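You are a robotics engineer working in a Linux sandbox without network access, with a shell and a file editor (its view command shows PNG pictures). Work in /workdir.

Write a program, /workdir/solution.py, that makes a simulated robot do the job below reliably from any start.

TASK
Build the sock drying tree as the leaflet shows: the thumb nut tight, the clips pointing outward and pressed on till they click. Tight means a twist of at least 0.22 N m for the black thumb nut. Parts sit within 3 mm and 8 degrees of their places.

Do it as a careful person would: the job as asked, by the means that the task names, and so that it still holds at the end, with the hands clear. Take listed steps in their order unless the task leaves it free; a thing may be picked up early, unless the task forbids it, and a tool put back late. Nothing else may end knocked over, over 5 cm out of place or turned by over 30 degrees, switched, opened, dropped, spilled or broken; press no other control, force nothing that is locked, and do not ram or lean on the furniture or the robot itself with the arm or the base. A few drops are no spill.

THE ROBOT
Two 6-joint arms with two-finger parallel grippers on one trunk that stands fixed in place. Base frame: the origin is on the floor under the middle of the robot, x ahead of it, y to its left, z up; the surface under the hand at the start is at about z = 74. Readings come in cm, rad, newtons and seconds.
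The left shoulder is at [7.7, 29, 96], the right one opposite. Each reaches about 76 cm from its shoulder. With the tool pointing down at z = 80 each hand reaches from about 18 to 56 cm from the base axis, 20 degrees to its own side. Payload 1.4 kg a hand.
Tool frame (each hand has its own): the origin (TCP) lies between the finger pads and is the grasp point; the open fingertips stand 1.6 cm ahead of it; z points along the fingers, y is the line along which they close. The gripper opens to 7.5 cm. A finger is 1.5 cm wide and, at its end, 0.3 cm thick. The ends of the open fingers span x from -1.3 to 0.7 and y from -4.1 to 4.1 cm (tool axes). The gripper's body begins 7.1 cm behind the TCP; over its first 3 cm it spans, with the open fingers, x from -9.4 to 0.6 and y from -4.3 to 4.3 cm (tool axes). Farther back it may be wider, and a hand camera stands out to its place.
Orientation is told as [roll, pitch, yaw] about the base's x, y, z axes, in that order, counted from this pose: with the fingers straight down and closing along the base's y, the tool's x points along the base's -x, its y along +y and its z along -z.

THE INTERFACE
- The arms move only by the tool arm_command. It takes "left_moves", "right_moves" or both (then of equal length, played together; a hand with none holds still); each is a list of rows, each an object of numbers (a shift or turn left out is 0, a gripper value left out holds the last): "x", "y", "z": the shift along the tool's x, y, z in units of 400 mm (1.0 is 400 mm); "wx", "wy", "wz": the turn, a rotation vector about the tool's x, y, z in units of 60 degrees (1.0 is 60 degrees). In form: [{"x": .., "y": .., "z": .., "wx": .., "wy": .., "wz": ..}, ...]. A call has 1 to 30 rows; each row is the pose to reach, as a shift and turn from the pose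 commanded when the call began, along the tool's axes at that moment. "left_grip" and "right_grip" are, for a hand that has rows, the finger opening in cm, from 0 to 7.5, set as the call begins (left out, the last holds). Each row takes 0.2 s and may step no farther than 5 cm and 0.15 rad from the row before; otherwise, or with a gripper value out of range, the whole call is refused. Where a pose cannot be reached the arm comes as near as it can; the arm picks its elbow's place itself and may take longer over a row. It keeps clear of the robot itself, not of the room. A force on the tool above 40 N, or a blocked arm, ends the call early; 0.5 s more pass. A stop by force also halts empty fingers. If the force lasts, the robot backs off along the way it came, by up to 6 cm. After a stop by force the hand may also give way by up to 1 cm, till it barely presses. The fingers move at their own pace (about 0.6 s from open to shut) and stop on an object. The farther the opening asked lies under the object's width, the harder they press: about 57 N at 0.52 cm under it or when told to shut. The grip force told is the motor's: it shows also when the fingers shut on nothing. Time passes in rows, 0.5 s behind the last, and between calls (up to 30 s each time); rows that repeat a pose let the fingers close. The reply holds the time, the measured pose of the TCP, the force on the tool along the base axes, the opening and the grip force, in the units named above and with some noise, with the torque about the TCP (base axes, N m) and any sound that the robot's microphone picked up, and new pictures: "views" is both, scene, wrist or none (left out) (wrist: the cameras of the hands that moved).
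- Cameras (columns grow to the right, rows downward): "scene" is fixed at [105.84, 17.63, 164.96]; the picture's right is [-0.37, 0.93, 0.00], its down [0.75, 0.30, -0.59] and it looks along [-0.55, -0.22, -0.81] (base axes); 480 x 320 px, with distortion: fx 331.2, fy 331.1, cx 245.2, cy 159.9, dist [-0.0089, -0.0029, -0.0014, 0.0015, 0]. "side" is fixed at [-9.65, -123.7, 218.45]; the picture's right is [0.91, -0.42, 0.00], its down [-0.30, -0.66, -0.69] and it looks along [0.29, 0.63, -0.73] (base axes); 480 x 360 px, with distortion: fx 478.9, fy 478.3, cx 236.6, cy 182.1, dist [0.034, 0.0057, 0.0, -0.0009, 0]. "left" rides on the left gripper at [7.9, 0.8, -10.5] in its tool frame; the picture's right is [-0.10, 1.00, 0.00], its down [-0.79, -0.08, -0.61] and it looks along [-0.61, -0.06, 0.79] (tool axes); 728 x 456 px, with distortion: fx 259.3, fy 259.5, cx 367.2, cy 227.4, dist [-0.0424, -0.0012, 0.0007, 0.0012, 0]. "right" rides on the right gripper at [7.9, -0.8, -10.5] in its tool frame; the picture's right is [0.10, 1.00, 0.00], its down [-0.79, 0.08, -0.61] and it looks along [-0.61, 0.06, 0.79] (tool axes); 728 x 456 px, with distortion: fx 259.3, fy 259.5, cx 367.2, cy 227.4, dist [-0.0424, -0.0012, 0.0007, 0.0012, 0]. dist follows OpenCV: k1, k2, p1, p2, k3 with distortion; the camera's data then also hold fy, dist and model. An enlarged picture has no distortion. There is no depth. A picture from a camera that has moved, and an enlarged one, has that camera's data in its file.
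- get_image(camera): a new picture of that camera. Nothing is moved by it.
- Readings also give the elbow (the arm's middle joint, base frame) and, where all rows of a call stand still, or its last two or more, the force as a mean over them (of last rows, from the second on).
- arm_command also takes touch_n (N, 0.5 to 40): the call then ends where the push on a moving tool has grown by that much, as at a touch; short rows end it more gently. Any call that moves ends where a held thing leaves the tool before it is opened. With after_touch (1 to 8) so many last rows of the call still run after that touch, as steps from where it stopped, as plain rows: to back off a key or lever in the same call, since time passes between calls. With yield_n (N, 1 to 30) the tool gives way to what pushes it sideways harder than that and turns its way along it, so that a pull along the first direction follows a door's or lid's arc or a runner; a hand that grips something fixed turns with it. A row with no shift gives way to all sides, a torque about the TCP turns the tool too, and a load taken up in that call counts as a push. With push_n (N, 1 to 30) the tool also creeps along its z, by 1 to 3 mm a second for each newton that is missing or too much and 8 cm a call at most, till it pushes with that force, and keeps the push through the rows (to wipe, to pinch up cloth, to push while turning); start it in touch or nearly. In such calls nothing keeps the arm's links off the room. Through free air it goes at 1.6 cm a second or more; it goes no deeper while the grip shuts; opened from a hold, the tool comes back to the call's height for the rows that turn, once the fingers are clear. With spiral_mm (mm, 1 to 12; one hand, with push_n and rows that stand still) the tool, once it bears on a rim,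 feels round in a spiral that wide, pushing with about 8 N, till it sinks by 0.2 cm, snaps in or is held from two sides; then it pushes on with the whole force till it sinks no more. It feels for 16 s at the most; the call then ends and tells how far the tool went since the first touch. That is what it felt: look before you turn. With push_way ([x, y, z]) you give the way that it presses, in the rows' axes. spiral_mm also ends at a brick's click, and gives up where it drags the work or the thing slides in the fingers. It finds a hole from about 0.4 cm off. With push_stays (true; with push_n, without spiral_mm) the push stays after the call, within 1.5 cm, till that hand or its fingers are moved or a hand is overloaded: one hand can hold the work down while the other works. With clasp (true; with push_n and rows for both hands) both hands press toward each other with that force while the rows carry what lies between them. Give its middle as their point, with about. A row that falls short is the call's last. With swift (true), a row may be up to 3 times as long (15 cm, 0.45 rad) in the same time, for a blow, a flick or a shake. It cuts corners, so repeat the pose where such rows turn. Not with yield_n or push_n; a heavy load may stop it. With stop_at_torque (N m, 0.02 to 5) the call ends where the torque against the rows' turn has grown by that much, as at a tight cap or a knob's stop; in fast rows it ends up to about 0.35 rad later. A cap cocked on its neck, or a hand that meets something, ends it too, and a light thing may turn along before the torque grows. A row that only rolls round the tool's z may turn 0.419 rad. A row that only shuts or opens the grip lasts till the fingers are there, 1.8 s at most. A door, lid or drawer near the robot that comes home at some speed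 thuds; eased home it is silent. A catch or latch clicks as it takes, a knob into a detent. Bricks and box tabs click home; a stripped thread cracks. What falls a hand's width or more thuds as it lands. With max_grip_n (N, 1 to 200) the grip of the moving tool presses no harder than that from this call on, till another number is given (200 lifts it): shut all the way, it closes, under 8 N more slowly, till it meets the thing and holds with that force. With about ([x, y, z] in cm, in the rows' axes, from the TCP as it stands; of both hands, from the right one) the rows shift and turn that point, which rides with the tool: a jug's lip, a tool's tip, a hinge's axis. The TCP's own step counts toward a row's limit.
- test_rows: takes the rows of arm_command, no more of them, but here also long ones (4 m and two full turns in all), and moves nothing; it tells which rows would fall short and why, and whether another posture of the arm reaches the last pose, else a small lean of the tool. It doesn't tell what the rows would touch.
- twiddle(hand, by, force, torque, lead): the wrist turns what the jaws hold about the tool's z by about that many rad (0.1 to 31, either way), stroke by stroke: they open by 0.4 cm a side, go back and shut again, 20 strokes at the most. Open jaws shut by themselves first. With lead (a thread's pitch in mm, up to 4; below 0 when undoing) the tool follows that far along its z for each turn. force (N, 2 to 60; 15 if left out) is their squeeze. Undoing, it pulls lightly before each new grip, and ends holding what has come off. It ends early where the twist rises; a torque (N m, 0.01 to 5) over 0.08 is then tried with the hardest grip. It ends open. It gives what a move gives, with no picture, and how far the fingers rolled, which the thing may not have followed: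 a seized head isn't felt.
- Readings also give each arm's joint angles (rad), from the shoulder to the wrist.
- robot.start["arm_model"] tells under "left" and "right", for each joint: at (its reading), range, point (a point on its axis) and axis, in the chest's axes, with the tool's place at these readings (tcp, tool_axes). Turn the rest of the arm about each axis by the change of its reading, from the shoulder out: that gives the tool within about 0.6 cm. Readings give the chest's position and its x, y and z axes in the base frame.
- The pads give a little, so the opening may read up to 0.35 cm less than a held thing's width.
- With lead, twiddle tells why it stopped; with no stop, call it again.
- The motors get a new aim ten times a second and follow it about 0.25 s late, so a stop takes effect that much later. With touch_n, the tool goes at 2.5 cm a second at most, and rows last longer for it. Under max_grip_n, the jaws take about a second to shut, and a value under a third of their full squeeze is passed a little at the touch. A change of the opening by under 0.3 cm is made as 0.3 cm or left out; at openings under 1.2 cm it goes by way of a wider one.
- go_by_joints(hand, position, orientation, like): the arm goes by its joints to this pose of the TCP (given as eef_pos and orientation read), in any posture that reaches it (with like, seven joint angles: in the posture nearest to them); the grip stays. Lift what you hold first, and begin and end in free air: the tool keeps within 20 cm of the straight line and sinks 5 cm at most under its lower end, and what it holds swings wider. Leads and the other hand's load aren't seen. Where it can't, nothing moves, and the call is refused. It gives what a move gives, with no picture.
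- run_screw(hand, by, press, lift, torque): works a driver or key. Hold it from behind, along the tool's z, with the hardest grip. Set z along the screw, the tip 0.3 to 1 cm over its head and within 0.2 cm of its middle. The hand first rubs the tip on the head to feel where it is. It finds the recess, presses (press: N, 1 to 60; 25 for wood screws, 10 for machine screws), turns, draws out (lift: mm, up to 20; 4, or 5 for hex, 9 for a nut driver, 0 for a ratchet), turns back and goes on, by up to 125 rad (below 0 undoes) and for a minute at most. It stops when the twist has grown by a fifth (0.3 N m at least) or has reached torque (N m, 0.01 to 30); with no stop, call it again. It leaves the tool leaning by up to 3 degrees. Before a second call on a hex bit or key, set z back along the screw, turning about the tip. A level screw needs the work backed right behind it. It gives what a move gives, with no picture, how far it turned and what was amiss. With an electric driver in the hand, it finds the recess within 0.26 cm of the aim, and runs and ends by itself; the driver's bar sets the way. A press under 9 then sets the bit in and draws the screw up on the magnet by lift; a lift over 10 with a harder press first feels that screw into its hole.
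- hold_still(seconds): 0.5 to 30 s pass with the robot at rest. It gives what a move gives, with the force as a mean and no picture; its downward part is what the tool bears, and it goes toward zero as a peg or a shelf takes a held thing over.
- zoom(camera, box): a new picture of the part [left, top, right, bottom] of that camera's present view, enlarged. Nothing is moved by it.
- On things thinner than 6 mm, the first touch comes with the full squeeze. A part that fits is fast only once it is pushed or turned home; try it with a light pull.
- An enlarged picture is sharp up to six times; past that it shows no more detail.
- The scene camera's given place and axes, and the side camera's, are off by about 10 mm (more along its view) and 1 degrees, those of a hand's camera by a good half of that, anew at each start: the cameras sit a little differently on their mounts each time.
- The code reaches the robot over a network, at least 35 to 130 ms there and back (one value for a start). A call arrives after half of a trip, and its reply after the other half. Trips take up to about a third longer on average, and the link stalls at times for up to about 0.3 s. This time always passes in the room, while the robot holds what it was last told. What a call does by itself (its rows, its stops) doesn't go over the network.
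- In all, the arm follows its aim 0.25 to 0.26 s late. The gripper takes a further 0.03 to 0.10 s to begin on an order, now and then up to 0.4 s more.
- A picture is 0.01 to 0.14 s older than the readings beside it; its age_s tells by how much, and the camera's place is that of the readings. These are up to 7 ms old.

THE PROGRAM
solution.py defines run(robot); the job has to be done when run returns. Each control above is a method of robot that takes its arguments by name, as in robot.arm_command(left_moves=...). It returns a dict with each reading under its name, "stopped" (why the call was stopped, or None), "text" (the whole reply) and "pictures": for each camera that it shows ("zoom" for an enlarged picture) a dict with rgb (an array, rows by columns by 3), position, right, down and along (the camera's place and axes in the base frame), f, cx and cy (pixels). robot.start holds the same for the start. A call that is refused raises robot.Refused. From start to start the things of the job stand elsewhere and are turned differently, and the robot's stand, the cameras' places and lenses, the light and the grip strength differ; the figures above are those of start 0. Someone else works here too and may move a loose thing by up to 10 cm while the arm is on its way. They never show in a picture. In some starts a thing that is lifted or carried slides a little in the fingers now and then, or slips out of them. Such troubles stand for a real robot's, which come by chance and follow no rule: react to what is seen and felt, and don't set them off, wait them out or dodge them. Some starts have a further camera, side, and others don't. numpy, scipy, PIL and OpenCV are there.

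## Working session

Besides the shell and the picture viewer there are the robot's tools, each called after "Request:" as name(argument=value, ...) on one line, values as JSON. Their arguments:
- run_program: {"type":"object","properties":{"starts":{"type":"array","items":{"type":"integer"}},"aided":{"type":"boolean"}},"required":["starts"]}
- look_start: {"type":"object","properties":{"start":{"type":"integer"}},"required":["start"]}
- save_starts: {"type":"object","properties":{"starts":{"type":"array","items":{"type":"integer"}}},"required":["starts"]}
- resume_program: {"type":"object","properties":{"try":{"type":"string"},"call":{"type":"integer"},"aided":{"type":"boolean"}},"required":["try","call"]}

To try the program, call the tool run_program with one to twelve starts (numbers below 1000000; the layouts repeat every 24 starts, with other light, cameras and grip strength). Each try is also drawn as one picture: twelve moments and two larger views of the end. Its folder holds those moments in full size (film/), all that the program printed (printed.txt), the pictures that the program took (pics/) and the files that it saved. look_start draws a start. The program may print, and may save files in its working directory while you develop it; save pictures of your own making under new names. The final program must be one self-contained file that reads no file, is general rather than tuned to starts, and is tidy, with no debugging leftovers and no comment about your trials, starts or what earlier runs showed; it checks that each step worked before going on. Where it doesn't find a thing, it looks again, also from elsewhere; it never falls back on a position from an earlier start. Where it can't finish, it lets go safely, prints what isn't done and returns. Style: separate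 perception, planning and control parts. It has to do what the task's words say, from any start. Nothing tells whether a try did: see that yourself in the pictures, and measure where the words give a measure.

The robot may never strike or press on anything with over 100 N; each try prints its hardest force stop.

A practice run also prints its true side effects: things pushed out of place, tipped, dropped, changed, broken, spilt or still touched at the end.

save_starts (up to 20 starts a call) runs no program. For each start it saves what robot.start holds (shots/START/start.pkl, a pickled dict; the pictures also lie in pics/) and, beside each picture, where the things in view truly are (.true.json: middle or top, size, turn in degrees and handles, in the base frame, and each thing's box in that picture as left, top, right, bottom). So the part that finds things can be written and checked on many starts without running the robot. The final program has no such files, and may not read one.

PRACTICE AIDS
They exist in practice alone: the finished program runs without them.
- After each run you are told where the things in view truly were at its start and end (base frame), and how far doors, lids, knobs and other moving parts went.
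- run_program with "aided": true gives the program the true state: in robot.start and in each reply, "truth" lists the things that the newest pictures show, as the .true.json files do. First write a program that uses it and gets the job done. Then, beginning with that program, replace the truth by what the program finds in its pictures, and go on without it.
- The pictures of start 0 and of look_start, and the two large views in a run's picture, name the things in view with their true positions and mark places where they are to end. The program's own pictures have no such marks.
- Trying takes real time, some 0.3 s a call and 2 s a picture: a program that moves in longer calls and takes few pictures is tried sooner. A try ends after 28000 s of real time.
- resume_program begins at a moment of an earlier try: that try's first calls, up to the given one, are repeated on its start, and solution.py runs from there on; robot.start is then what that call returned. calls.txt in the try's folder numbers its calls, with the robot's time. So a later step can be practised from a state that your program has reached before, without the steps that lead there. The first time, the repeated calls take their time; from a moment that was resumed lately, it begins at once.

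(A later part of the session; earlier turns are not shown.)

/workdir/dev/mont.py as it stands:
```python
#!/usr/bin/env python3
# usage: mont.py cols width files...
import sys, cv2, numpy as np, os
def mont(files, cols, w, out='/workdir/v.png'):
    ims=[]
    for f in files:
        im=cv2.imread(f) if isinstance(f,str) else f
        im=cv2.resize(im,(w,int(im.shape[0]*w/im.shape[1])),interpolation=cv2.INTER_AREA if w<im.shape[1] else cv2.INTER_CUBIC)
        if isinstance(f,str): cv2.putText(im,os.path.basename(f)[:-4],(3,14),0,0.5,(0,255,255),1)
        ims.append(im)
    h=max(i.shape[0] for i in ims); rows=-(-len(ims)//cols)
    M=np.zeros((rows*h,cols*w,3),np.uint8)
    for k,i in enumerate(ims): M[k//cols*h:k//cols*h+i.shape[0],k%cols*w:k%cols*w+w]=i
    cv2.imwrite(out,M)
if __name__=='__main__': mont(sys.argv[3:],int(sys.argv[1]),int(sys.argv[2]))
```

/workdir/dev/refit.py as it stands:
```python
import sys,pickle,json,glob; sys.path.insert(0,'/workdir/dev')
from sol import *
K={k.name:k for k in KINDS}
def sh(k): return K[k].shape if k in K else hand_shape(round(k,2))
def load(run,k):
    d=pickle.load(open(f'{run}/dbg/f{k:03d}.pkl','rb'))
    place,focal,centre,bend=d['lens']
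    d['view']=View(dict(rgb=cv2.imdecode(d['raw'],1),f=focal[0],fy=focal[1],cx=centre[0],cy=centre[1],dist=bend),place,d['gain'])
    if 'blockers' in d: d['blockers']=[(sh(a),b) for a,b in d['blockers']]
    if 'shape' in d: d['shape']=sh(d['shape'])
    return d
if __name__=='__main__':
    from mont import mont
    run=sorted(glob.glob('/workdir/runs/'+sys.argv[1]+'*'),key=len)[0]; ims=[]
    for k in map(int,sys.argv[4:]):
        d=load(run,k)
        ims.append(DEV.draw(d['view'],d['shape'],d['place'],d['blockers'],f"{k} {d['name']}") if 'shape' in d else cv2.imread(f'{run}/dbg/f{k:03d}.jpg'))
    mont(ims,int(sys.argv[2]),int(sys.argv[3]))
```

```bash
cd /workdir && awk '$1>=338 && $1<=400' runs/029_start13/dbg/log.txt | cut -c1-220 | head -120; cat dev/show.py
```

```text
 338 ## gripped 1.11 of 1.16
 339 move l [55.89 33.82 78.85] miss [ -1.5  19.1 -14.9   8.6   1.6  -0.7] F [ 0.2 -0.4 -2.2] T [-0.03 -0.04  0.02] w 1.11
 340 fit 186 held arm OK seen 25.9 out 0.99 det 0.94 col 0.99 at [59.86 32.76 76.88] yaw 165.2 tilt 1.4 d [-0.92  0.35 -0.2 ] [0.76 0.28 0.08]
 341 move l [36.98 29.34 81.75] miss [ 7.6  2.5  5.8 -6.8 -7.1  8. ] F [0.5 0.6 0.3] T [-0.02  0.   -0.02] w 1.11
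 341 ## DROP at [37.03 29.33 80.59]
 342 ## checkpoint 342 sim 591 real 459
 343 move l [36.98 29.39 81.67] miss [ 1.2  0.7 -0.7  1.5 -0.1  0.2] F [-1.4  0.5 -0.5] T [ 0.02 -0.03  0.02] w 3.21
 344 move l [37.1  29.2  85.16] miss [-4.2 -1.5 -5.2  4.7  1.3 -4.8] F [-2.7  0.3 -0.4] T [ 0.   -0.03  0.02] w 7.48
 345 glance 187 ['arm', 'clamp collar', 'clip', 'clip', 'clip']
 346 fit 188 new arm BAD seen 33.5 out 0.45 det 0.46 col 0.42 at [34.13 26.32 73.96] yaw 63.1 tilt 0.1 d [-28.88   3.21  -0.44] [ -0.01   0.09 -10.69]
 347 fit 189 fallen arm OK seen 31.1 out 0.99 det 0.99 col 1.00 at [38.28 33.76 76.9 ] yaw -54.6 tilt 163.7 d [57.89 84.04 30.32] [ 141.15 -105.99   20.48]
 347 ## checkpoint 347 sim 593 real 464
 348 move l [36.13 30.56 80.55] miss [ 3.2 -2.5  3.6 -2.7  1.   5.2] F [1.1 0.  0.1] T [-0.02 -0.01  0.03] w 7.48
 349 fit 190 arm OK seen 32.6 out 0.99 det 0.99 col 0.80 at [38.27 33.86 77.01] yaw -44.4 tilt 163.1 d [-0.05  1.02  1.05] [ 1.37 -0.49  0.43]
 350 move l [36.06 30.44 80.42] miss [-0.8  2.   4.2 -3.   0.3  1.4] F [ 0.6 -0.5  0.1] T [ 0.    0.03 -0.02] w 7.48
 351 fit 191 arm OK seen 25.3 out 1.00 det 1.00 col 1.00 at [38.24 33.87 77.06] yaw -42.9 tilt 162.8 d [-0.06  0.57  0.73] [ 0.27 -0.29  0.36]
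 351 ## grasp arm left [36.18 30.52 75.57] cost -3.028 pitch 180.0 skew 0.0
 352 move l [35.64 30.42 80.59] miss [ 0.3 -3.6  2.5  3.4 -3.7 -4.5] F [ 0.9 -0.5 -0.6] T [ 0.01 -0.01  0.  ] w 2.99
 353 glance 192 ['arm', 'arm', 'clip']
 354 fit 193 arm OK seen 29.3 out 0.98 det 0.97 col 1.00 at [38.24 33.8  77.07] yaw -44.4 tilt 162.8 d [ 0.17 -0.37  0.38] [-0.21 -0.06  0.17]
 355 move l [35.71 30.42 77.88] miss [-0.4 -0.8 -1.2  4.4 -0.4 -2.5] F [ 0.4 -0.4  0.8] T [0.01 0.02 0.03] w 2.99
 356 ease l [35.81 30.45 77.19] miss [-0.2 -5.3 -0.   1.  -0.  -2.4] F [-1.3  0.  -1.3] T [ 0.07 -0.03 -0.01] w 2.99
 356 settle [-0.81  0.05 -1.46] [ 0.03  0.23 -0.14]
 357 ## gripped 1.1 of 1.25
 358 move l [35.83 30.57 80.62] miss [ 1.9  5.4 -3.9  2.5  1.   0.4] F [ 0.6 -1.1 -0.3] T [0.03 0.02 0.02] w 1.1
 359 fit 194 held arm OK seen 15.4 out 0.99 det 0.99 col 1.00 at [38.24 33.8  80.52] yaw -42.6 tilt 163.4 d [-0.52 -0.93  0.2 ] [ 0.12  0.59 -0.15]
 359 ## put down arm [39.  39.  74.7] 180.0
 360 move l [39.39 37.5  79.56] miss [ -0.3  -5.1   1.8 -11.8  -6.1   2.5] F [-1.5  1.1  1. ] T [-0.03 -0.03 -0.01] w 1.1
 361 glance 195 []
 362 fit 196 held arm OK seen 19.0 out 0.97 det 0.97 col 1.00 at [43.24 38.3  78.75] yaw -169.9 tilt 116.2 d [-0.04 -0.09  0.25] [ 0.76 -0.2  -0.15]
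 363 move l [39.34 37.49 76.93] miss [ -2.5  -7.4   6.5 -10.3   0.4  -4.9] F [-2.2  1.   0.4] T [-0.04 -0.01  0.02] w 1.1
 364 ease l [39.22 37.6  76.28] miss [ 0.9 -3.4 -2.6 10.6 -3.6  1.6] F [-0.1 -1.   1. ] T [-0.02 -0.06 -0.01] w 1.1
 366 move l [39.45 35.48 77.48] miss [ 0.5  2.6 -3.3  3.3  9.  -1.7] F [-1.6  2.2  1.3] T [-0.02 -0.01 -0.07] w 2.1
 367 move l [39.14 35.59 80.71] miss [ 0.4  7.   8.9 -3.6  0.6  5.6] F [-0.1  1.2 -0.3] T [ 0.   -0.04  0.01] w 2.1
 368 fit 197 arm BAD seen 35.8 out 0.54 det 0.55 col 0.70 at [42.67 40.03 74.04] yaw 174.7 tilt 0.1 d [-3.87 10.22  0.4 ] [ 0.08  0.08 -5.43]
 368 fit 198 arm moved BAD seen 35.8 out 0.55 det 0.55 col 0.70 at [42.68 40.03 74.04] yaw 174.6 tilt 0.1 d [-3.84 10.24  0.35] [ 0.07  0.05 -5.5 ]
 369 fit 199 fallen arm OK seen 30.0 out 0.98 det 0.98 col 0.93 at [43.15 40.   75.57] yaw 166.7 tilt 179.7 d [ 3.24  9.99 24.05] [-178.48    2.61   18.7 ]
 369 ## checkpoint 369 sim 628 real 497
 370 move l [39.1  40.12 79.93] miss [-3.1  1.1 -4.8  4.8  6.4 -5.7] F [-0.6  0.2 -0.9] T [0.02 0.01 0.  ] w 7.5
 371 fit 200 arm OK seen 35.3 out 0.93 det 0.95 col 1.00 at [42.96 40.13 75.37] yaw 15.0 tilt 179.3 d [-1.92  1.26 -1.94] [-0.43  0.79  0.6 ]
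 372 move l [38.9  40.11 79.65] miss [ 0.7  5.5 -0.1 -0.4 -1.2  0.2] F [1.5 0.9 0. ] T [ 0.02  0.03 -0.01] w 7.5
 373 fit 201 arm OK seen 36.1 out 1.00 det 1.00 col 0.99 at [43.02 40.13 75.37] yaw 13.0 tilt 179.4 d [-0.31  0.11 -0.52] [0.03 0.   0.18]
 373 ## grasp arm left [38.94 40.2  74.73] cost -4.478 pitch 180.0 skew 0.0
 374 move l [38.92 40.31 79.8 ] miss [ 2.1  2.9 -7.8  8.5  3.  -4.3] F [-0.5  0.5  1.2] T [-0.03  0.02  0.  ] w 3.02
 375 glance 202 ['arm', 'arm', 'clamp collar', 'clip', 'clip']
 376 fit 203 new clip BAD seen 21.7 out 0.35 det 0.39 col 0.44 at [ 59.55 -13.6   73.92] yaw -62.4 tilt 0.1 d [-26.09   5.3   -0.85] [  0.08  -0.08 177.17]
 377 fit 204 arm OK seen 28.8 out 0.98 det 0.98 col 1.00 at [42.99 39.94 75.34] yaw 26.9 tilt 179.4 d [-0.52 -1.75 -0.49] [-0.08  0.03 -0.36]
 378 move l [38.93 40.12 77.1 ] miss [-0.4 -3.5  2.  -0.8  1.3 -1.7] F [-0.4  0.  -0.5] T [-0.01  0.01  0.  ] w 3.02
 379 ease l [39.02 40.15 76.43] miss [-0.9 -6.6  1.1 -0.1  0.5  2.1] F [0.1 0.5 0.5] T [ 0.01 -0.02  0.02] w 3.02
 379 settle [-0.83  0.03 -1.95] [-0.08  0.27  0.2 ]
 380 ease l [38.82 40.07 76.14] miss [-0.9  3.4 -0.4  3.7 -1.4  2.6] F [ 0.   0.6 -1. ] T [-0.02  0.02  0.01] w 3.02
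 380 settle [1.34 0.88 0.91] [ 0.19 -0.37  0.21]
 381 ease l [38.85 40.13 76.08] miss [-0.1  4.5  0.2 -0.4 -0.1  1.6] F [ 1.5  1.1 -0.1] T [0.01 0.02 0.03] w 3.02
 381 settle [0.96 0.31 1.54] [ 0.09 -0.26  0.11]
 382 ease l [38.86 40.18 76.19] miss [ 0.5 -0.2  3.1 -2.4  2.8 -2.7] F [-1.2 -0.7  0.8] T [-0.01  0.02 -0.02] w 3.02
 382 settle [ 0.87 -0.28  0.47] [-0.14 -0.09 -0.17]
 383 ## gripped 1.1 of 1.25
 384 move l [38.91 40.26 79.52] miss [ 0.6  7.8 -2.3 -4.   0.6 -0.4] F [ 0.5 -0.4 -0.7] T [ 0.   -0.01  0.  ] w 1.1
 385 fit 205 held arm OK seen 16.1 out 0.98 det 0.99 col 1.00 at [42.96 40.18 78.67] yaw -44.3 tilt 178.3 d [-1.22 -0.   -0.24] [ 0.66  0.86 -0.16]
 385 ## put down arm [39.  42.  74.7] 180.0
 386 move l [39.06 40.56 79.54] miss [ -1.5  -6.6   4.3  -2.3 -10.9  -4.4] F [-0.2  0.3  0.5] T [-0.06 -0.02  0.04] w 1.1
 387 glance 206 []
 388 fit 207 held arm OK seen 19.1 out 0.97 det 0.97 col 1.00 at [43.11 41.25 78.72] yaw -168.9 tilt 116.3 d [ 0.44  0.03 -0.11] [ 0.59 -0.21 -0.2 ]
 389 move l [39.2  40.64 76.86] miss [ -0.3  -6.6   4.7 -13.7  -4.5   1.3] F [-1.2 -0.5  0.8] T [-0.03 -0.01  0.  ] w 1.1
 390 ease l [39.27 40.62 76.17] miss [-1.  -4.8 -2.3 -3.3 -3.   1.4] F [ 1.2 -0.7  0.7] T [-0.04 -0.06  0.  ] w 1.1
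 392 move l [39.51 38.45 77.44] miss [ 1.9 -0.4 -0.8 -2.7  5.9  4.3] F [-2.5  1.8  1.4] T [ 0.04 -0.02 -0.02] w 2.1
 393 move l [39.48 38.56 80.86] miss [ 2.5  3.  -0.1 -1.9  2.1  2.2] F [ 1.7 -0.7 -0.3] T [-0.02 -0.01 -0.02] w 2.1
 394 fit 208 arm OK seen 36.4 out 0.63 det 0.64 col 0.86 at [43.37 43.18 73.94] yaw 177.2 tilt 0.1 d [ 0.61 12.67 -0.61] [-0.05  0.1  -2.73]
 394 fit 209 arm moved OK seen 36.4 out 0.64 det 0.64 col 0.86 at [43.38 43.18 73.93] yaw 177.2 tilt 0.1 d [ 0.63 12.71 -0.67] [-0.06  0.1  -2.78]
 395 fit 210 fallen arm OK seen 32.3 out 0.97 det 0.97 col 0.94 at [43.24 43.03 75.57] yaw -116.2 tilt 179.6 d [ 0.52 -1.65 24.1 ] [-178.89    4.52   19.15]
 395 ## checkpoint 395 sim 684 real 538
 396 move l [39.1  42.99 79.9 ] miss [-2.5 -0.5 -1.   2.6  4.5 -2.7] F [ 0.4  0.  -0.6] T [0.01 0.03 0.02] w 7.5
 397 fit 211 arm OK seen 35.2 out 0.95 det 0.96 col 1.00 at [43.1  43.13 75.42] yaw 24.5 tilt 179.4 d [-1.42  1.07 -1.55] [-0.47  0.41  0.21]
 398 move l [38.99 43.15 79.84] miss [ 1.5  4.  -6.4  8.   3.4  3.6] F [ 0.8  0.7 -0.4] T [-0.04  0.03  0.  ] w 7.5
 399 fit 212 arm OK seen 36.1 out 0.99 det 0.99 col 0.99 at [43.08 43.11 75.38] yaw 21.0 tilt 179.4 d [-0.9  -0.04 -1.07] [0.04 0.14 0.22]
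 399 ## grasp arm left [39.05 43.1  74.79] cost -4.472 pitch 180.0 skew 0.0
 400 move l [39.07 43.04 79.86] miss [-3.  -3.3  0.1 -0.7  1.9 -0.8] F [0.2 1.  0.5] T [-0.02  0.02  0.  ] w 3.0
# usage: show.py cols width run:k run:k ...   (run = suffix such as 024_start2)
import sys; sys.path.insert(0,'/workdir/dev')
from refit import *
from mont import mont
ims=[]; run=None
for a in sys.argv[3:]:
    if ':' in a: run,a=a.split(':')
    k=int(a); d=load('/workdir/runs/'+run,k)
    ims.append(DEV.draw(d['view'],d['shape'],d['place'],d['blockers'],f"{run[4:]} {k} {d['name']}") if 'shape' in d else cv2.imread(f'/workdir/runs/{run}/dbg/f{k:03d}.jpg'))
mont(ims,int(sys.argv[1]),int(sys.argv[2]))
```

```bash
cd /workdir && cat src/g_eyes.py && cat src/c_parts.py
```

```text
NUDGED = ((0.7, 0.7, 0), np.array([0, 0, 8]) * DEG)     # moves that a thing may have made, along and about the base's axes
SHOVED = ((4, 4, 0), np.array([0, 0, 20]) * DEG)
FALLEN = ((2, 2, 1.2), np.array([12, 12, 15]) * DEG)
DRIFTED = ((0.04, 0.04, 0.03), np.array([0.1, 0.1, 0.5]) * DEG)
SETTLED = ((0.08, 0.08, 0.08), np.array([1, 1, 3]) * DEG)
COCKED = ((0.3, 0.3, 0.3), np.array([5, 5, 8]) * DEG)
LAID = ((0.8, 0.8, 0.01), np.array([0.05, 0.05, 4]) * DEG)


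class Eyes:
    """Takes pictures with the hands' cameras and keeps the world up to date with them."""

    def __init__(self, robot, world):
        self.robot, self.world = robot, world
        self.gains = {name: colour_gain([robot.start["pictures"][name]]) for name in SIDES}

    def lens(self, hand, tool=None):
        """The hand's camera, where it is now or where it would be with the tool at a pose."""
        tool = hand.tool if tool is None else tool
        return Lens(self.robot.start["pictures"][hand.name], tool @ self.world.mounts[hand.name])

    def _view(self, hand, picture):
        hand.note_camera(camera_pose(picture))
        return View(picture, self.lens(hand).place, self.gains[hand.name])

    def wide_picture(self, hand):
        DEV.call()  # dev
        return self.robot.get_image(camera=hand.name)["pictures"][hand.name]

    def closeup(self, hand, points, slack):
        """An enlarged view of these points with some room round them; None if they don't show."""
        lens = self.lens(hand)
        pixels = lens.pixels(points)
        shown = lens.shows(pixels)
        if shown.mean() < 0.25:
            return None
        room = slack * lens.focal[0] / np.median(lens.local(points)[shown, 2]) + 3
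        low, high = pixels[shown].min(0) - room, pixels[shown].max(0) + room
        size = lens.size * np.clip(((high - low) / lens.size).max(), 1 / 6, 0.98)
        corner = np.clip((low + high - size) / 2, 0, lens.size - size)
        DEV.call()  # dev
        return self._view(hand, self.robot.zoom(camera=hand.name, box=np.r_[corner, corner + size].round(1).tolist())["pictures"]["zoom"])

    def blockers(self, hand, without=None, tool=None):
        tool = hand.tool if tool is None else tool
        found = [(hand_shape(round(hand.width, 2)), tool)]
        found += [(thing.kind.shape, thing.place) for thing in self.world.things if thing is not without]
        if hand.held and hand.held is not without:
            found.append((hand.held.kind.shape, tool @ hand.held.place))
        return found

    def sight_fingers(self, hand):
        """Finds out how the camera sits on the hand."""
        shape, spread = hand_shape(round(hand.width, 2)), self.world.spread(hand.name, hand.q)
        view = self.closeup(hand, apply(hand.tool, shape.points), 0.5)
        starts = [hand.tool @ pose(shift) for shift in np.vstack([np.zeros(3), np.eye(3), -np.eye(3)]) * 0.6]
        fit = Fitter(view, shape, []).fit(hand.tool, spread, starts)
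        DEV.fit("fingers", view, shape, hand.tool, spread, [], starts, fit)  # dev
        if fit.exact:
            self.world.learn(hand.name, hand.q, fit)
        return fit.exact

    def sight(self, hand, thing, starts=(), move=None, mover=None):
        """Measures a thing where it is believed to be; failing that, allows for a move of it, or of what carries it.

        Returns the fit if it is good.
        """
        world, shape = self.world, thing.kind.shape
        spread = world.spread(hand.name, hand.q, thing)
        slack = min(1.5, 0.5 + 2 * math.sqrt(spread[:2, :2].trace())) + (move[0][0] if move else 0)
        view = self.closeup(hand, apply(thing.place, thing.kind.probes), slack)
        if view is None:
            return None
        fitter = Fitter(view, shape, self.blockers(hand, thing))
        fit = fitter.fit(thing.place, spread, starts)
        DEV.fit(thing.kind.name, view, shape, thing.place, spread, fitter.blockers, starts, fit)  # dev
        if move and not fit.exact:
            unmoved = world.covariance.copy()
            world.doubt(mover or thing, *move)
            wider = fitter.fit(thing.place, world.spread(hand.name, hand.q, thing), thing.kind.lookalikes(thing.place))
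            DEV.fit(thing.kind.name + " moved", view, shape, thing.place, world.spread(hand.name, hand.q, thing), fitter.blockers, thing.kind.lookalikes(thing.place), wider)  # dev
            if wider.good and wider.merit > fit.merit + 0.1:
                fit = wider
            else:
                world.covariance = unmoved
        if fit.good:
            world.learn(hand.name, hand.q, fit, thing)
        return fit if fit.good else None

    def examine(self, hand, thing):
        """Measures a loose thing from close by. It is forgotten if it isn't there, and replaced if it lies in another way."""
        fit = self.sight(hand, thing, move=NUDGED)
        if not (fit and fit.exact):
            other = self._fit_fallen(hand, thing.kind, thing.middle, math.atan2(*thing.place[1::-1, 0]), 1.5, thing)
            if not fit or other and other.merit > fit.merit + 0.2 and not lies_flat(other.place):
                self.world.things.remove(thing)
                self._register_fallen(hand, thing.kind, other)

    def sight_held(self, hand):
        """Measures how the held part sits in the fingers, where it shows. It can slide along them and swing between them."""
        held, tool = hand.held, hand.tool
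        shape, guess = held.kind.shape, tool @ held.place
        view = self.closeup(hand, apply(guess, held.kind.probes), 0.8)
        if view is None:
            return False
        fitter, pad = Fitter(view, shape, self.blockers(hand, held)), apply(inverse(held.place), (0, 0, PAD))
        carry = lever(guess[:3, 3] - apply(guess, pad))
        spread = carry @ spread_of(tool, (0.1, 0.06, 0.06), np.array([1, 1, 1.5]) * DEG) @ carry.T
        fit = fitter.fit(tool @ held.expected, spread)
        DEV.fit("held " + held.kind.name, view, shape, tool @ held.expected, spread, fitter.blockers, None, fit)  # dev
        if fit.seen < 6 and held.measured:
            return True
        if not (fit.exact and fit.outline > 0.85):
            starts = held.kind.lookalikes(guess) + [turned_about(guess, pad, angle * DEG * tool[:3, 1]) for angle in (-25, -12, 12, 25)]
            starts += [guess @ pose((along, 0, 0)) for along in (-1.1, 1.1) if held.kind.slender]
            spread = carry @ spread_of(tool, (0.4, 0.08, 0.4), np.array([2, 8, 5]) * DEG) @ carry.T
            wider = fitter.fit(guess, spread, starts)
            DEV.fit("held swung " + held.kind.name, view, shape, guess, spread, fitter.blockers, starts, wider)  # dev
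            if wider.good and wider.merit > fit.merit + 0.1 and (not fit.good or fitter.gap(fit.place, wider.place) > 0.06):
                fit, held.measured = wider, False
        if fit.good:
            turn = 0 if held.kind.period else -yaw_of(inverse(guess) @ fit.place)
            held.place = inverse(tool) @ fit.place @ upright((0, 0, 0), turn)
            held.expected, held.measured = held.expected if held.measured else held.place, True
        return fit.good

    def hex_scores(self, hand, stand, yaws):
        view = self.closeup(hand, apply(stand.place, np.linspace(POST_TOP, HEX_TOP, 9)[:, None] * UP), 0.8)
        scores = hex_scores(view, stand.place, yaws, self.blockers(hand, stand)) if view else np.zeros(len(yaws))
        DEV.hexagon(view, stand, yaws, scores, self.blockers(hand, stand))  # dev
        return scores

    def covered(self, hand, view, things):
        """The part of a view that the hand, its load and these things take up."""
        shapes = [(hand_shape(round(hand.width, 2)), hand.tool)] + [(thing.kind.shape, thing.place) for thing in things]
        shapes += [(hand.held.kind.shape, hand.load)] if hand.held else []
        return cv2.dilate(np.max([view.silhouette(shape, place) for shape, place in shapes], 0), np.ones((7, 7)))

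    def glance(self, hand, picture=None, again=0):
        """Brings the loose things in line with a wide view, which it returns: measures new ones, and so many known ones again."""
        view, matched = self._view(hand, picture or self.wide_picture(hand)), []
        covered = self.covered(hand, view, [thing for thing in self.world.things if thing.mounted])
        even_if_cut = {STAND, DRIP, HUB}.intersection(self.world.missing) - {hand.held and hand.held.kind}
        found = [patch for kind in KINDS if len(self.world.mounted(kind)) < kind.count for patch in patches(view, kind, covered)
                 if patch.on_table and patch.has_size(0.6) and (patch.whole or kind in even_if_cut)]
        DEV.glance(view, covered, found)  # dev
        for patch in sorted(found, key=lambda each: (each.kind.count, -each.kind.length)):
            kind, middle = patch.kind, self.lens(hand).on_level(patch.pixel[None], TABLE + patch.kind.middle[2])[0]
            if not within_reach(middle):
                continue
            thing = self._known(hand, kind, middle, patch.yaw, matched)
            if thing is None:
                thing = self._register(hand, kind, middle, patch.yaw)
            elif again > 0 and (kind.count == 1 or thing.sightings < 3):
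                again -= 1
                if not self.sight(hand, thing, [thing.place, shifted(thing.place, (middle - thing.middle) * (1, 1, 0))]):
                    thing = self._register(hand, kind, middle, patch.yaw) or thing
            matched += [thing] if thing else []
        self._forget_absent(hand, view, covered, matched)
        return view

    def search(self, hand):
        """Looks for missing parts on the table, and then on other parts and in the tree."""
        view, world = self.glance(hand), self.world
        floors = [(TABLE + 0.7, lambda point: within_reach(point) and world.table.from_edge(point) > -1)]
        floors += [(hub.place[2, 3] + 1.7, lambda point: apart(point, hub.middle) < 14) for hub in world.mounted(HUB)]
        for kind, (level, bears) in itertools.product(world.missing, floors):
            known = self.covered(hand, view, [thing for thing in world.things if thing.kind is kind])
            for patch in sorted(patches(view, kind, known, level), key=lambda each: abs(each.length - 1.1))[:4]:
                middle = view.on_level(patch.pixel[None], level + kind.middle[2])[0]
                if kind in world.missing and patch.has_size(0.3 if kind.slender else 0.55) and bears(middle):
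                    slack = 1.5 + max(0, 1 - patch.length) * kind.length / 2
                    self._register_fallen(hand, kind, self._fit_fallen(hand, kind, middle, patch.yaw, slack))

    def _fit_fallen(self, hand, kind, middle, yaw, slack, without=None):
        """A convincing fit of a part that lies in any way about a middle, if there is one."""
        starts, spread = kind.tumbles(middle, yaw), spread_of(np.eye(4), *FALLEN)
        view = self.closeup(hand, np.vstack([apply(start, kind.probes) for start in starts]), slack)
        if view is None:
            return None
        fitter = Fitter(view, kind.shape, self.blockers(hand, without))
        fit = Fitter(view, kind.shape, fitter.blockers[:1]).fit(starts[0], spread, starts)
        fit = fitter.fit(fit.place, spread, kind.lookalikes(fit.place))
        DEV.fit("fallen " + kind.name, view, kind.shape, starts[0], spread, fitter.blockers, starts, fit)  # dev
        above_table = apply(fit.place, kind.probes)[:, 2].min() > TABLE - 0.8
        return fit if fit.good and fit.outline + fit.detail > 1.55 and fit.seen > 1.5 * kind.length and above_table else None

    def _register_fallen(self, hand, kind, fit):
        if fit:
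            self.world.learn(hand.name, hand.q, fit, self.world.add(kind, fit.place, *FALLEN))

    def _known(self, hand, kind, middle, yaw, matched):
        lens = self.lens(hand)
        for thing in sorted(self.world.loose(kind), key=lambda each: apart(each.middle, middle)):
            doubt = math.sqrt(self.world.spread(hand.name, hand.q, thing)[:2, :2].trace())
            aligned = not kind.slender or abs(heading(yaw + math.pi / 2) @ thing.place[:3, 0]) < math.sin(25 * DEG)
            seen_at = lens.on_level(lens.pixels([thing.middle]), middle[2])[0]
            if thing not in matched and aligned and apart(seen_at, middle) < 1.5 + 0.08 * kind.length + 2.5 * doubt:
                return thing
        return None

    def _register(self, hand, kind, middle, yaw):
        places = [upright((*middle[:2], TABLE), each) @ pose((-kind.middle[0], 0, 0)) for each in (yaw, yaw + math.pi)]
        starts = places if kind.slender else kind.lookalikes(places[0])
        thing = self.world.add(kind, starts[0], (5, 5, 0.01), np.array([0.05, 0.05, 15]) * DEG)
        view = self.closeup(hand, np.vstack([apply(start, kind.probes) for start in starts]), 1.2)
        spread = self.world.spread(hand.name, hand.q, thing)
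        fitter = view and Fitter(view, kind.shape, self.blockers(hand, thing))
        fit = view and fitter.fit(starts[0], spread, starts)
        DEV.fit("new " + kind.name, view, kind.shape, starts[0], spread, fitter and fitter.blockers, starts, fit)  # dev
        if not (fit and fit.good and fit.outline > 0.65 and apart(apply(fit.place, kind.middle), middle) < 2 + kind.length / 2):
            self.world.things.remove(thing)
            return None
        thing.place = upright((*fit.place[:2, 3], TABLE), yaw_of(fit.place))
        self.world.learn(hand.name, hand.q, fit, thing)
        for twin in self.world.loose(kind):
            if twin is not thing and apart(twin.middle, thing.middle) < 2.0:
                self.world.things.remove(twin)
        return thing

    def _forget_absent(self, hand, view, covered, matched):
        lens, table = self.lens(hand), view.mask("table")
        for thing in self.world.loose():
            pixels = lens.pixels((apply(thing.place, thing.kind.probes) + thing.middle) / 2)
            sure = self.world.spread(hand.name, hand.q, thing)[:2, :2].trace() < 0.3 ** 2
            if thing not in matched and sure and lens.shows(pixels).all() and not looked_up(covered, pixels).any():
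                if looked_up(table, pixels).mean() > 0.85:
                    DEV.log("gone", thing.kind.name, thing.middle)  # dev
                    self.world.things.remove(thing)
        for kind in KINDS:
            held = hand.held is not None and hand.held.kind is kind
            spare = len(self.world.loose(kind)) + len(self.world.mounted(kind)) + held - kind.count
            fresh = [thing for thing in matched if thing.kind is kind and thing.sightings == 1]
            unseen = [thing for thing in self.world.loose(kind) if thing not in matched]
            unseen.sort(key=lambda thing: min((apart(thing.middle, each.middle) for each in fresh), default=0))
            for thing in unseen[:max(0, spare)]:
                DEV.log("surplus", thing.kind.name, thing.middle)  # dev
                self.world.things.remove(thing)

    def map_table(self, shots):
        """From wide pictures, each with its hand and that hand's readings."""
        views = []
        for hand, q, picture in shots:
            tool = self.world.tool(hand.name, q)
            view = View(picture, self.lens(hand, tool).place, self.gains[hand.name])
            views.append((view, cv2.dilate(view.silhouette(hand_shape(OPEN), tool), np.ones((7, 7)))))
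        self.world.table = TableMap(views)


# ======================================================================================
# The parts of the kit. Each has its origin at the foot of its bore, with z up.
# ======================================================================================

BASE_TOP, POST_TOP, HEX_TOP, STUD_TOP = 1.8, 12.0, 16.0, 18.2       # on the stand
DISC_TOP, PIN_RADIUS, PIN_TOP, SLEEVE_TOP = 0.6, 1.9, 1.89, 4.2     # on the hub
ARM_HEIGHT, PEG_AT, LEDGE_TOP, PEG_TOP = 1.4, 8.51, 0.436, 1.378    # on an arm
CLAMP_FOOT, CLAMP_TOP = DISC_TOP + ARM_HEIGHT, 2.4                  # on the hub, on itself
THREAD, PITCH = 0.56, 0.1                                           # how far the nut is screwed, in all and in a turn
LEAFLET_WIDTH, LEAFLET_HEIGHT, LEAFLET_LEAN = 42.0, 32.0, 27 * DEG


def stand_shape():
    shape = Shape("grey", 0.3, coloured_up_to=BASE_TOP - 0.01)
    shape.rounded_disc(8.0, 0, BASE_TOP, 0.3)
    shape.spacing = 0.2
    shape.rod(0.785, BASE_TOP, POST_TOP)
    shape.ring(0.785, BASE_TOP + 0.03)
    shape.ring(0.785, POST_TOP)
    shape.cylinder(0.55, POST_TOP, HEX_TOP)
    shape.rod(0.29, HEX_TOP + 0.1, STUD_TOP - 0.15)
    shape.ring(0.18, STUD_TOP)
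    return shape


def drip_shape():
    shape = Shape("white", 0.3)
    section = ((6.15, 1.22), (5.885, 1.22), (5.88, 0.0), (5.59, 0.42))
    for radius, z in section:
        shape.ring(radius, z)
    for k in range(20):
        shape.hull([r * heading(a * 18 * DEG) + z * UP for a in (k, k + 1) for r, z in section])
    shape.cylinder(5.88, 0, 0.42)
    shape.spacing = 0.2
    shape.rod(1.49, 0.42, 3.0)
    for radius, z in ((1.49, 3.0), (0.835, 3.0), (1.49, 0.42)):
        shape.ring(radius, z)
    return shape


def hub_shape():
    shape = Shape("yellow", 0.3)
    shape.ring(6.6, 0.49)
    shape.ring(6.6, 0.05)
    shape.rod(6.6, 0.05, 0.49)
    shape.cylinder(6.3, 0, DISC_TOP)
    shape.rod(1.0, DISC_TOP, SLEEVE_TOP - 0.11)
    shape.ring(1.0, SLEEVE_TOP - 0.11)
    shape.path(hexagon(1.05, SLEEVE_TOP), closed=True)
    wedge = ((2.785, -0.805, 0), (3.607, -1.293, 0), (3.607, 1.293, 0), (2.785, 0.805, 0))
    for k in range(6):
        outline = apply(upright((0, 0, 0), (30 + 60 * k) * DEG), wedge)
        shape.path(outline + 1.56 * UP, closed=True)
        shape.path(outline + DISC_TOP * UP, closed=True)
        shape.prism(outline, DISC_TOP, 1.56)
        pin = PIN_RADIUS * heading(60 * k * DEG)[:2]
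        shape.ring(0.2, PIN_TOP, pin)
        shape.cylinder(0.2, DISC_TOP, PIN_TOP, pin)
    return shape


def arm_shape():
    shape = Shape("green", 0.12)
    half, end = 0.58, 9.29
    top = ((0.5, 1.35), (3.0, 1.357), (4.4, 1.331), (5.8, 1.202), (7.58, 1.047))
    shape.ring(0.71, 1.343, gap=0.95)
    shape.ring(0.71, 0, gap=0.95)
    shape.ring(0.338, 1.31)
    shape.rod(0.71, 0, 1.31)
    step = (top[-1], (top[-1][0], LEDGE_TOP), (end, LEDGE_TOP), (end, 0))
    for y in (half, -half):
        shape.path([(x, y, z) for x, z in top + step[1:] + ((0.5, 0),)])
    for x, z in step:
        shape.line((x, half, z), (x, -half, z))
    for near, far in zip(top, top[1:]):
        shape.hull([(x, y, share * z) for y in (half, -half) for x, z in (near, far) for share in (0, 1)])
    shape.prism([(x, y) for x in (7.5, end) for y in (half, -half)], 0, LEDGE_TOP)
    shape.rod(0.25, LEDGE_TOP, PEG_TOP - 0.08, (PEG_AT, 0))
    shape.ring(0.168, PEG_TOP, (PEG_AT, 0))
    return shape


def clamp_shape():
    shape = Shape("blue", 0.15)
    shape.rod(2.8, 0, 0.39)
    shape.rod(1.5, 0.39, 2.4)
    for radius, z in ((2.8, 0), (2.8, 0.39), (1.5, 0.39), (1.5, 2.4), (1.047, 2.4)):
        shape.ring(radius, z)
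    return shape


def nut_shape():
    shape = Shape("dark", 0.1, roughness=0.1)
    shape.ring(1.6, 2.38)
    shape.ring(1.58, 0.05)
    shape.rod(1.665, 0.26, 2.08)
    shape.cylinder(1.58, 0.05, 2.38)
    return shape


def clip_shape():
    shape = Shape("orange", 0.08)
    top = 1.157
    shape.ring(0.665, 1.14, gap=0.9)
    shape.ring(0.665, 0, gap=0.9)
    shape.ring(0.294, 1.11)
    shape.rod(0.665, 0, 1.11)
    side = [(0.45, 0.594), (3.64, 0.70), (5.03, 0.30)]
    outline = side + [(x, -y) for x, y in reversed(side)]
    for z in (0, top):
        shape.path([(x, y, z) for x, y in outline])
    for x, y in outline[1:-1]:
        shape.line((x, y, 0), (x, y, top))
    shape.prism(outline, 0, top - 0.01)
    shape.path([(2.2, 0.1, top), (0.674, 0.1, top), (0.674, -0.1, top), (2.2, -0.1, top)])
    for sign in (1, -1):
        shape.path([(2.89, sign * 0.1, top), (3.125, sign * 0.335, top), (3.4, sign * 0.06, top)])
    return shape


@dataclass(eq=False)
class Kind:
    name: str
    shape: Shape
    count: int
    period: float           # the turn after which it looks the same; 0 for a round part
    length: float           # seen from above
    middle: tuple           # of its coloured body
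    solids: tuple           # for keeping clear: x from, x to, radius, top

    @property
    def slender(self):
        return self.period > 3

    @property
    def height(self):
        return max(solid[3] for solid in self.solids)

    def blocks(self, place):
        return [block(place @ pose(((x0 + x1) / 2, 0, 0)), 0, top, radius, (x1 - x0) / 2) for x0, x1, radius, top in self.solids]

    def lookalikes(self, place):
        """The place, and those turned from it at which the part has the same outline but other detail."""
        return [place @ upright((0, 0, 0), turn * DEG) for turn in ((0, -12, 12, -24, 24) if 0 < self.period < 3 else (0,))]

    def tumbles(self, middle, yaw):
        """The ways in which it may have come to lie about a middle after a fall."""
        if self.slender:
            turns = [(roll, pitch, yaw / DEG + flip) for roll in range(0, 360, 45) for pitch in (-12, 0, 12) for flip in (0, 180)]
        else:
            tilts = (12, 25) if self.length > 8 else (25, 90, 123)
            turns = [(0, 0, 0), (180, 0, 0)] + [(0, tilt, way) for tilt in tilts for way in range(0, 360, 30)]
        return [pose(middle, turn) @ pose(-np.array(self.middle)) for turn in Rotation.from_euler("xyz", turns, degrees=True).as_rotvec()]

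    @cached_property
    def probes(self):
        """A few points, spread evenly over its edges."""
        points = self.shape.points
        chosen, gap = [0], np.linalg.norm(points - points[0], axis=1)
        while gap.max() > 0.7 and len(chosen) < 60:
            chosen.append(gap.argmax())
            gap = np.minimum(gap, np.linalg.norm(points - points[chosen[-1]], axis=1))
        return points[chosen]


STAND = Kind("stand", stand_shape(), 1, 0, 16.0, (0, 0, 1.2),
             ((0, 0, 8, BASE_TOP), (0, 0, 0.8, POST_TOP), (0, 0, 0.58, HEX_TOP), (0, 0, 0.3, STUD_TOP)))
DRIP = Kind("drip collar", drip_shape(), 1, 0, 12.3, (0, 0, 0.7), ((0, 0, 6.15, 1.22), (0, 0, 1.5, 3.0)))
HUB = Kind("hub", hub_shape(), 1, 60 * DEG, 13.2, (0, 0, 0.4),
           ((0, 0, 6.6, DISC_TOP), (0, 0, 3.85, 1.56), (0, 0, 2.2, PIN_TOP), (0, 0, 1.0, SLEEVE_TOP)))
ARM = Kind("arm", arm_shape(), 6, 360 * DEG, 10.0, (4.1, 0, 0.7), ((0, 8.7, 0.65, ARM_HEIGHT),))
CLAMP = Kind("clamp collar", clamp_shape(), 1, 0, 5.6, (0, 0, 0.6), ((0, 0, 2.8, 0.4), (0, 0, 1.5, 2.4)))
NUT = Kind("thumb nut", nut_shape(), 1, 0, 3.3, (0, 0, 1.2), ((0, 0, 1.7, 2.4),))
CLIP = Kind("clip", clip_shape(), 6, 360 * DEG, 5.7, (2.1, 0, 0.6), ((0, 4.4, 0.68, 1.2),))
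KINDS = (STAND, DRIP, HUB, ARM, CLAMP, NUT, CLIP)


def turned_places(height, count):
    return [upright(height * UP, 2 * math.pi * k / count) for k in range(count)]


# For each part: what it goes on, its possible places there, and the heights above such a place at which its bore meets something
MOUNTS = {
    DRIP: (STAND, turned_places(BASE_TOP, 24), [top - BASE_TOP for top in (STUD_TOP, HEX_TOP, POST_TOP)]),
    HUB: (STAND, turned_places(POST_TOP, 6), [STUD_TOP - POST_TOP, HEX_TOP - POST_TOP]),
    ARM: (HUB, [place @ pose((PIN_RADIUS, 0, 0)) for place in turned_places(DISC_TOP, 6)], [PIN_TOP - DISC_TOP]),
    CLAMP: (HUB, turned_places(CLAMP_FOOT, 24), [STUD_TOP - POST_TOP - CLAMP_FOOT, SLEEVE_TOP - CLAMP_FOOT]),
    NUT: (CLAMP, turned_places(CLAMP_TOP, 24), [STUD_TOP - POST_TOP - CLAMP_FOOT - CLAMP_TOP]),
    CLIP: (ARM, [pose((PEG_AT, 0, LEDGE_TOP))], [PEG_TOP - LEDGE_TOP]),
}


def leaflet_blocks(foot):
    """The board and its easel, from the middle of its lower edge, with x pointing behind it."""
    board = foot @ pose(turn=(0, LEAFLET_LEAN, 0)) @ pose((5, 0, 0))
    return [block(board, 0, LEAFLET_HEIGHT + 1, 0, 5.3, LEAFLET_WIDTH / 2 + 1),
            block(foot @ pose((11, 0, 0)), 0, 8, 0, 7, LEAFLET_WIDTH / 2 + 1)]
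```

```bash
cd /workdir && python3 dev/show.py 3 500 029_start13:189 191 194 196 197 199 201 207 210
```

```text
(no output)
```

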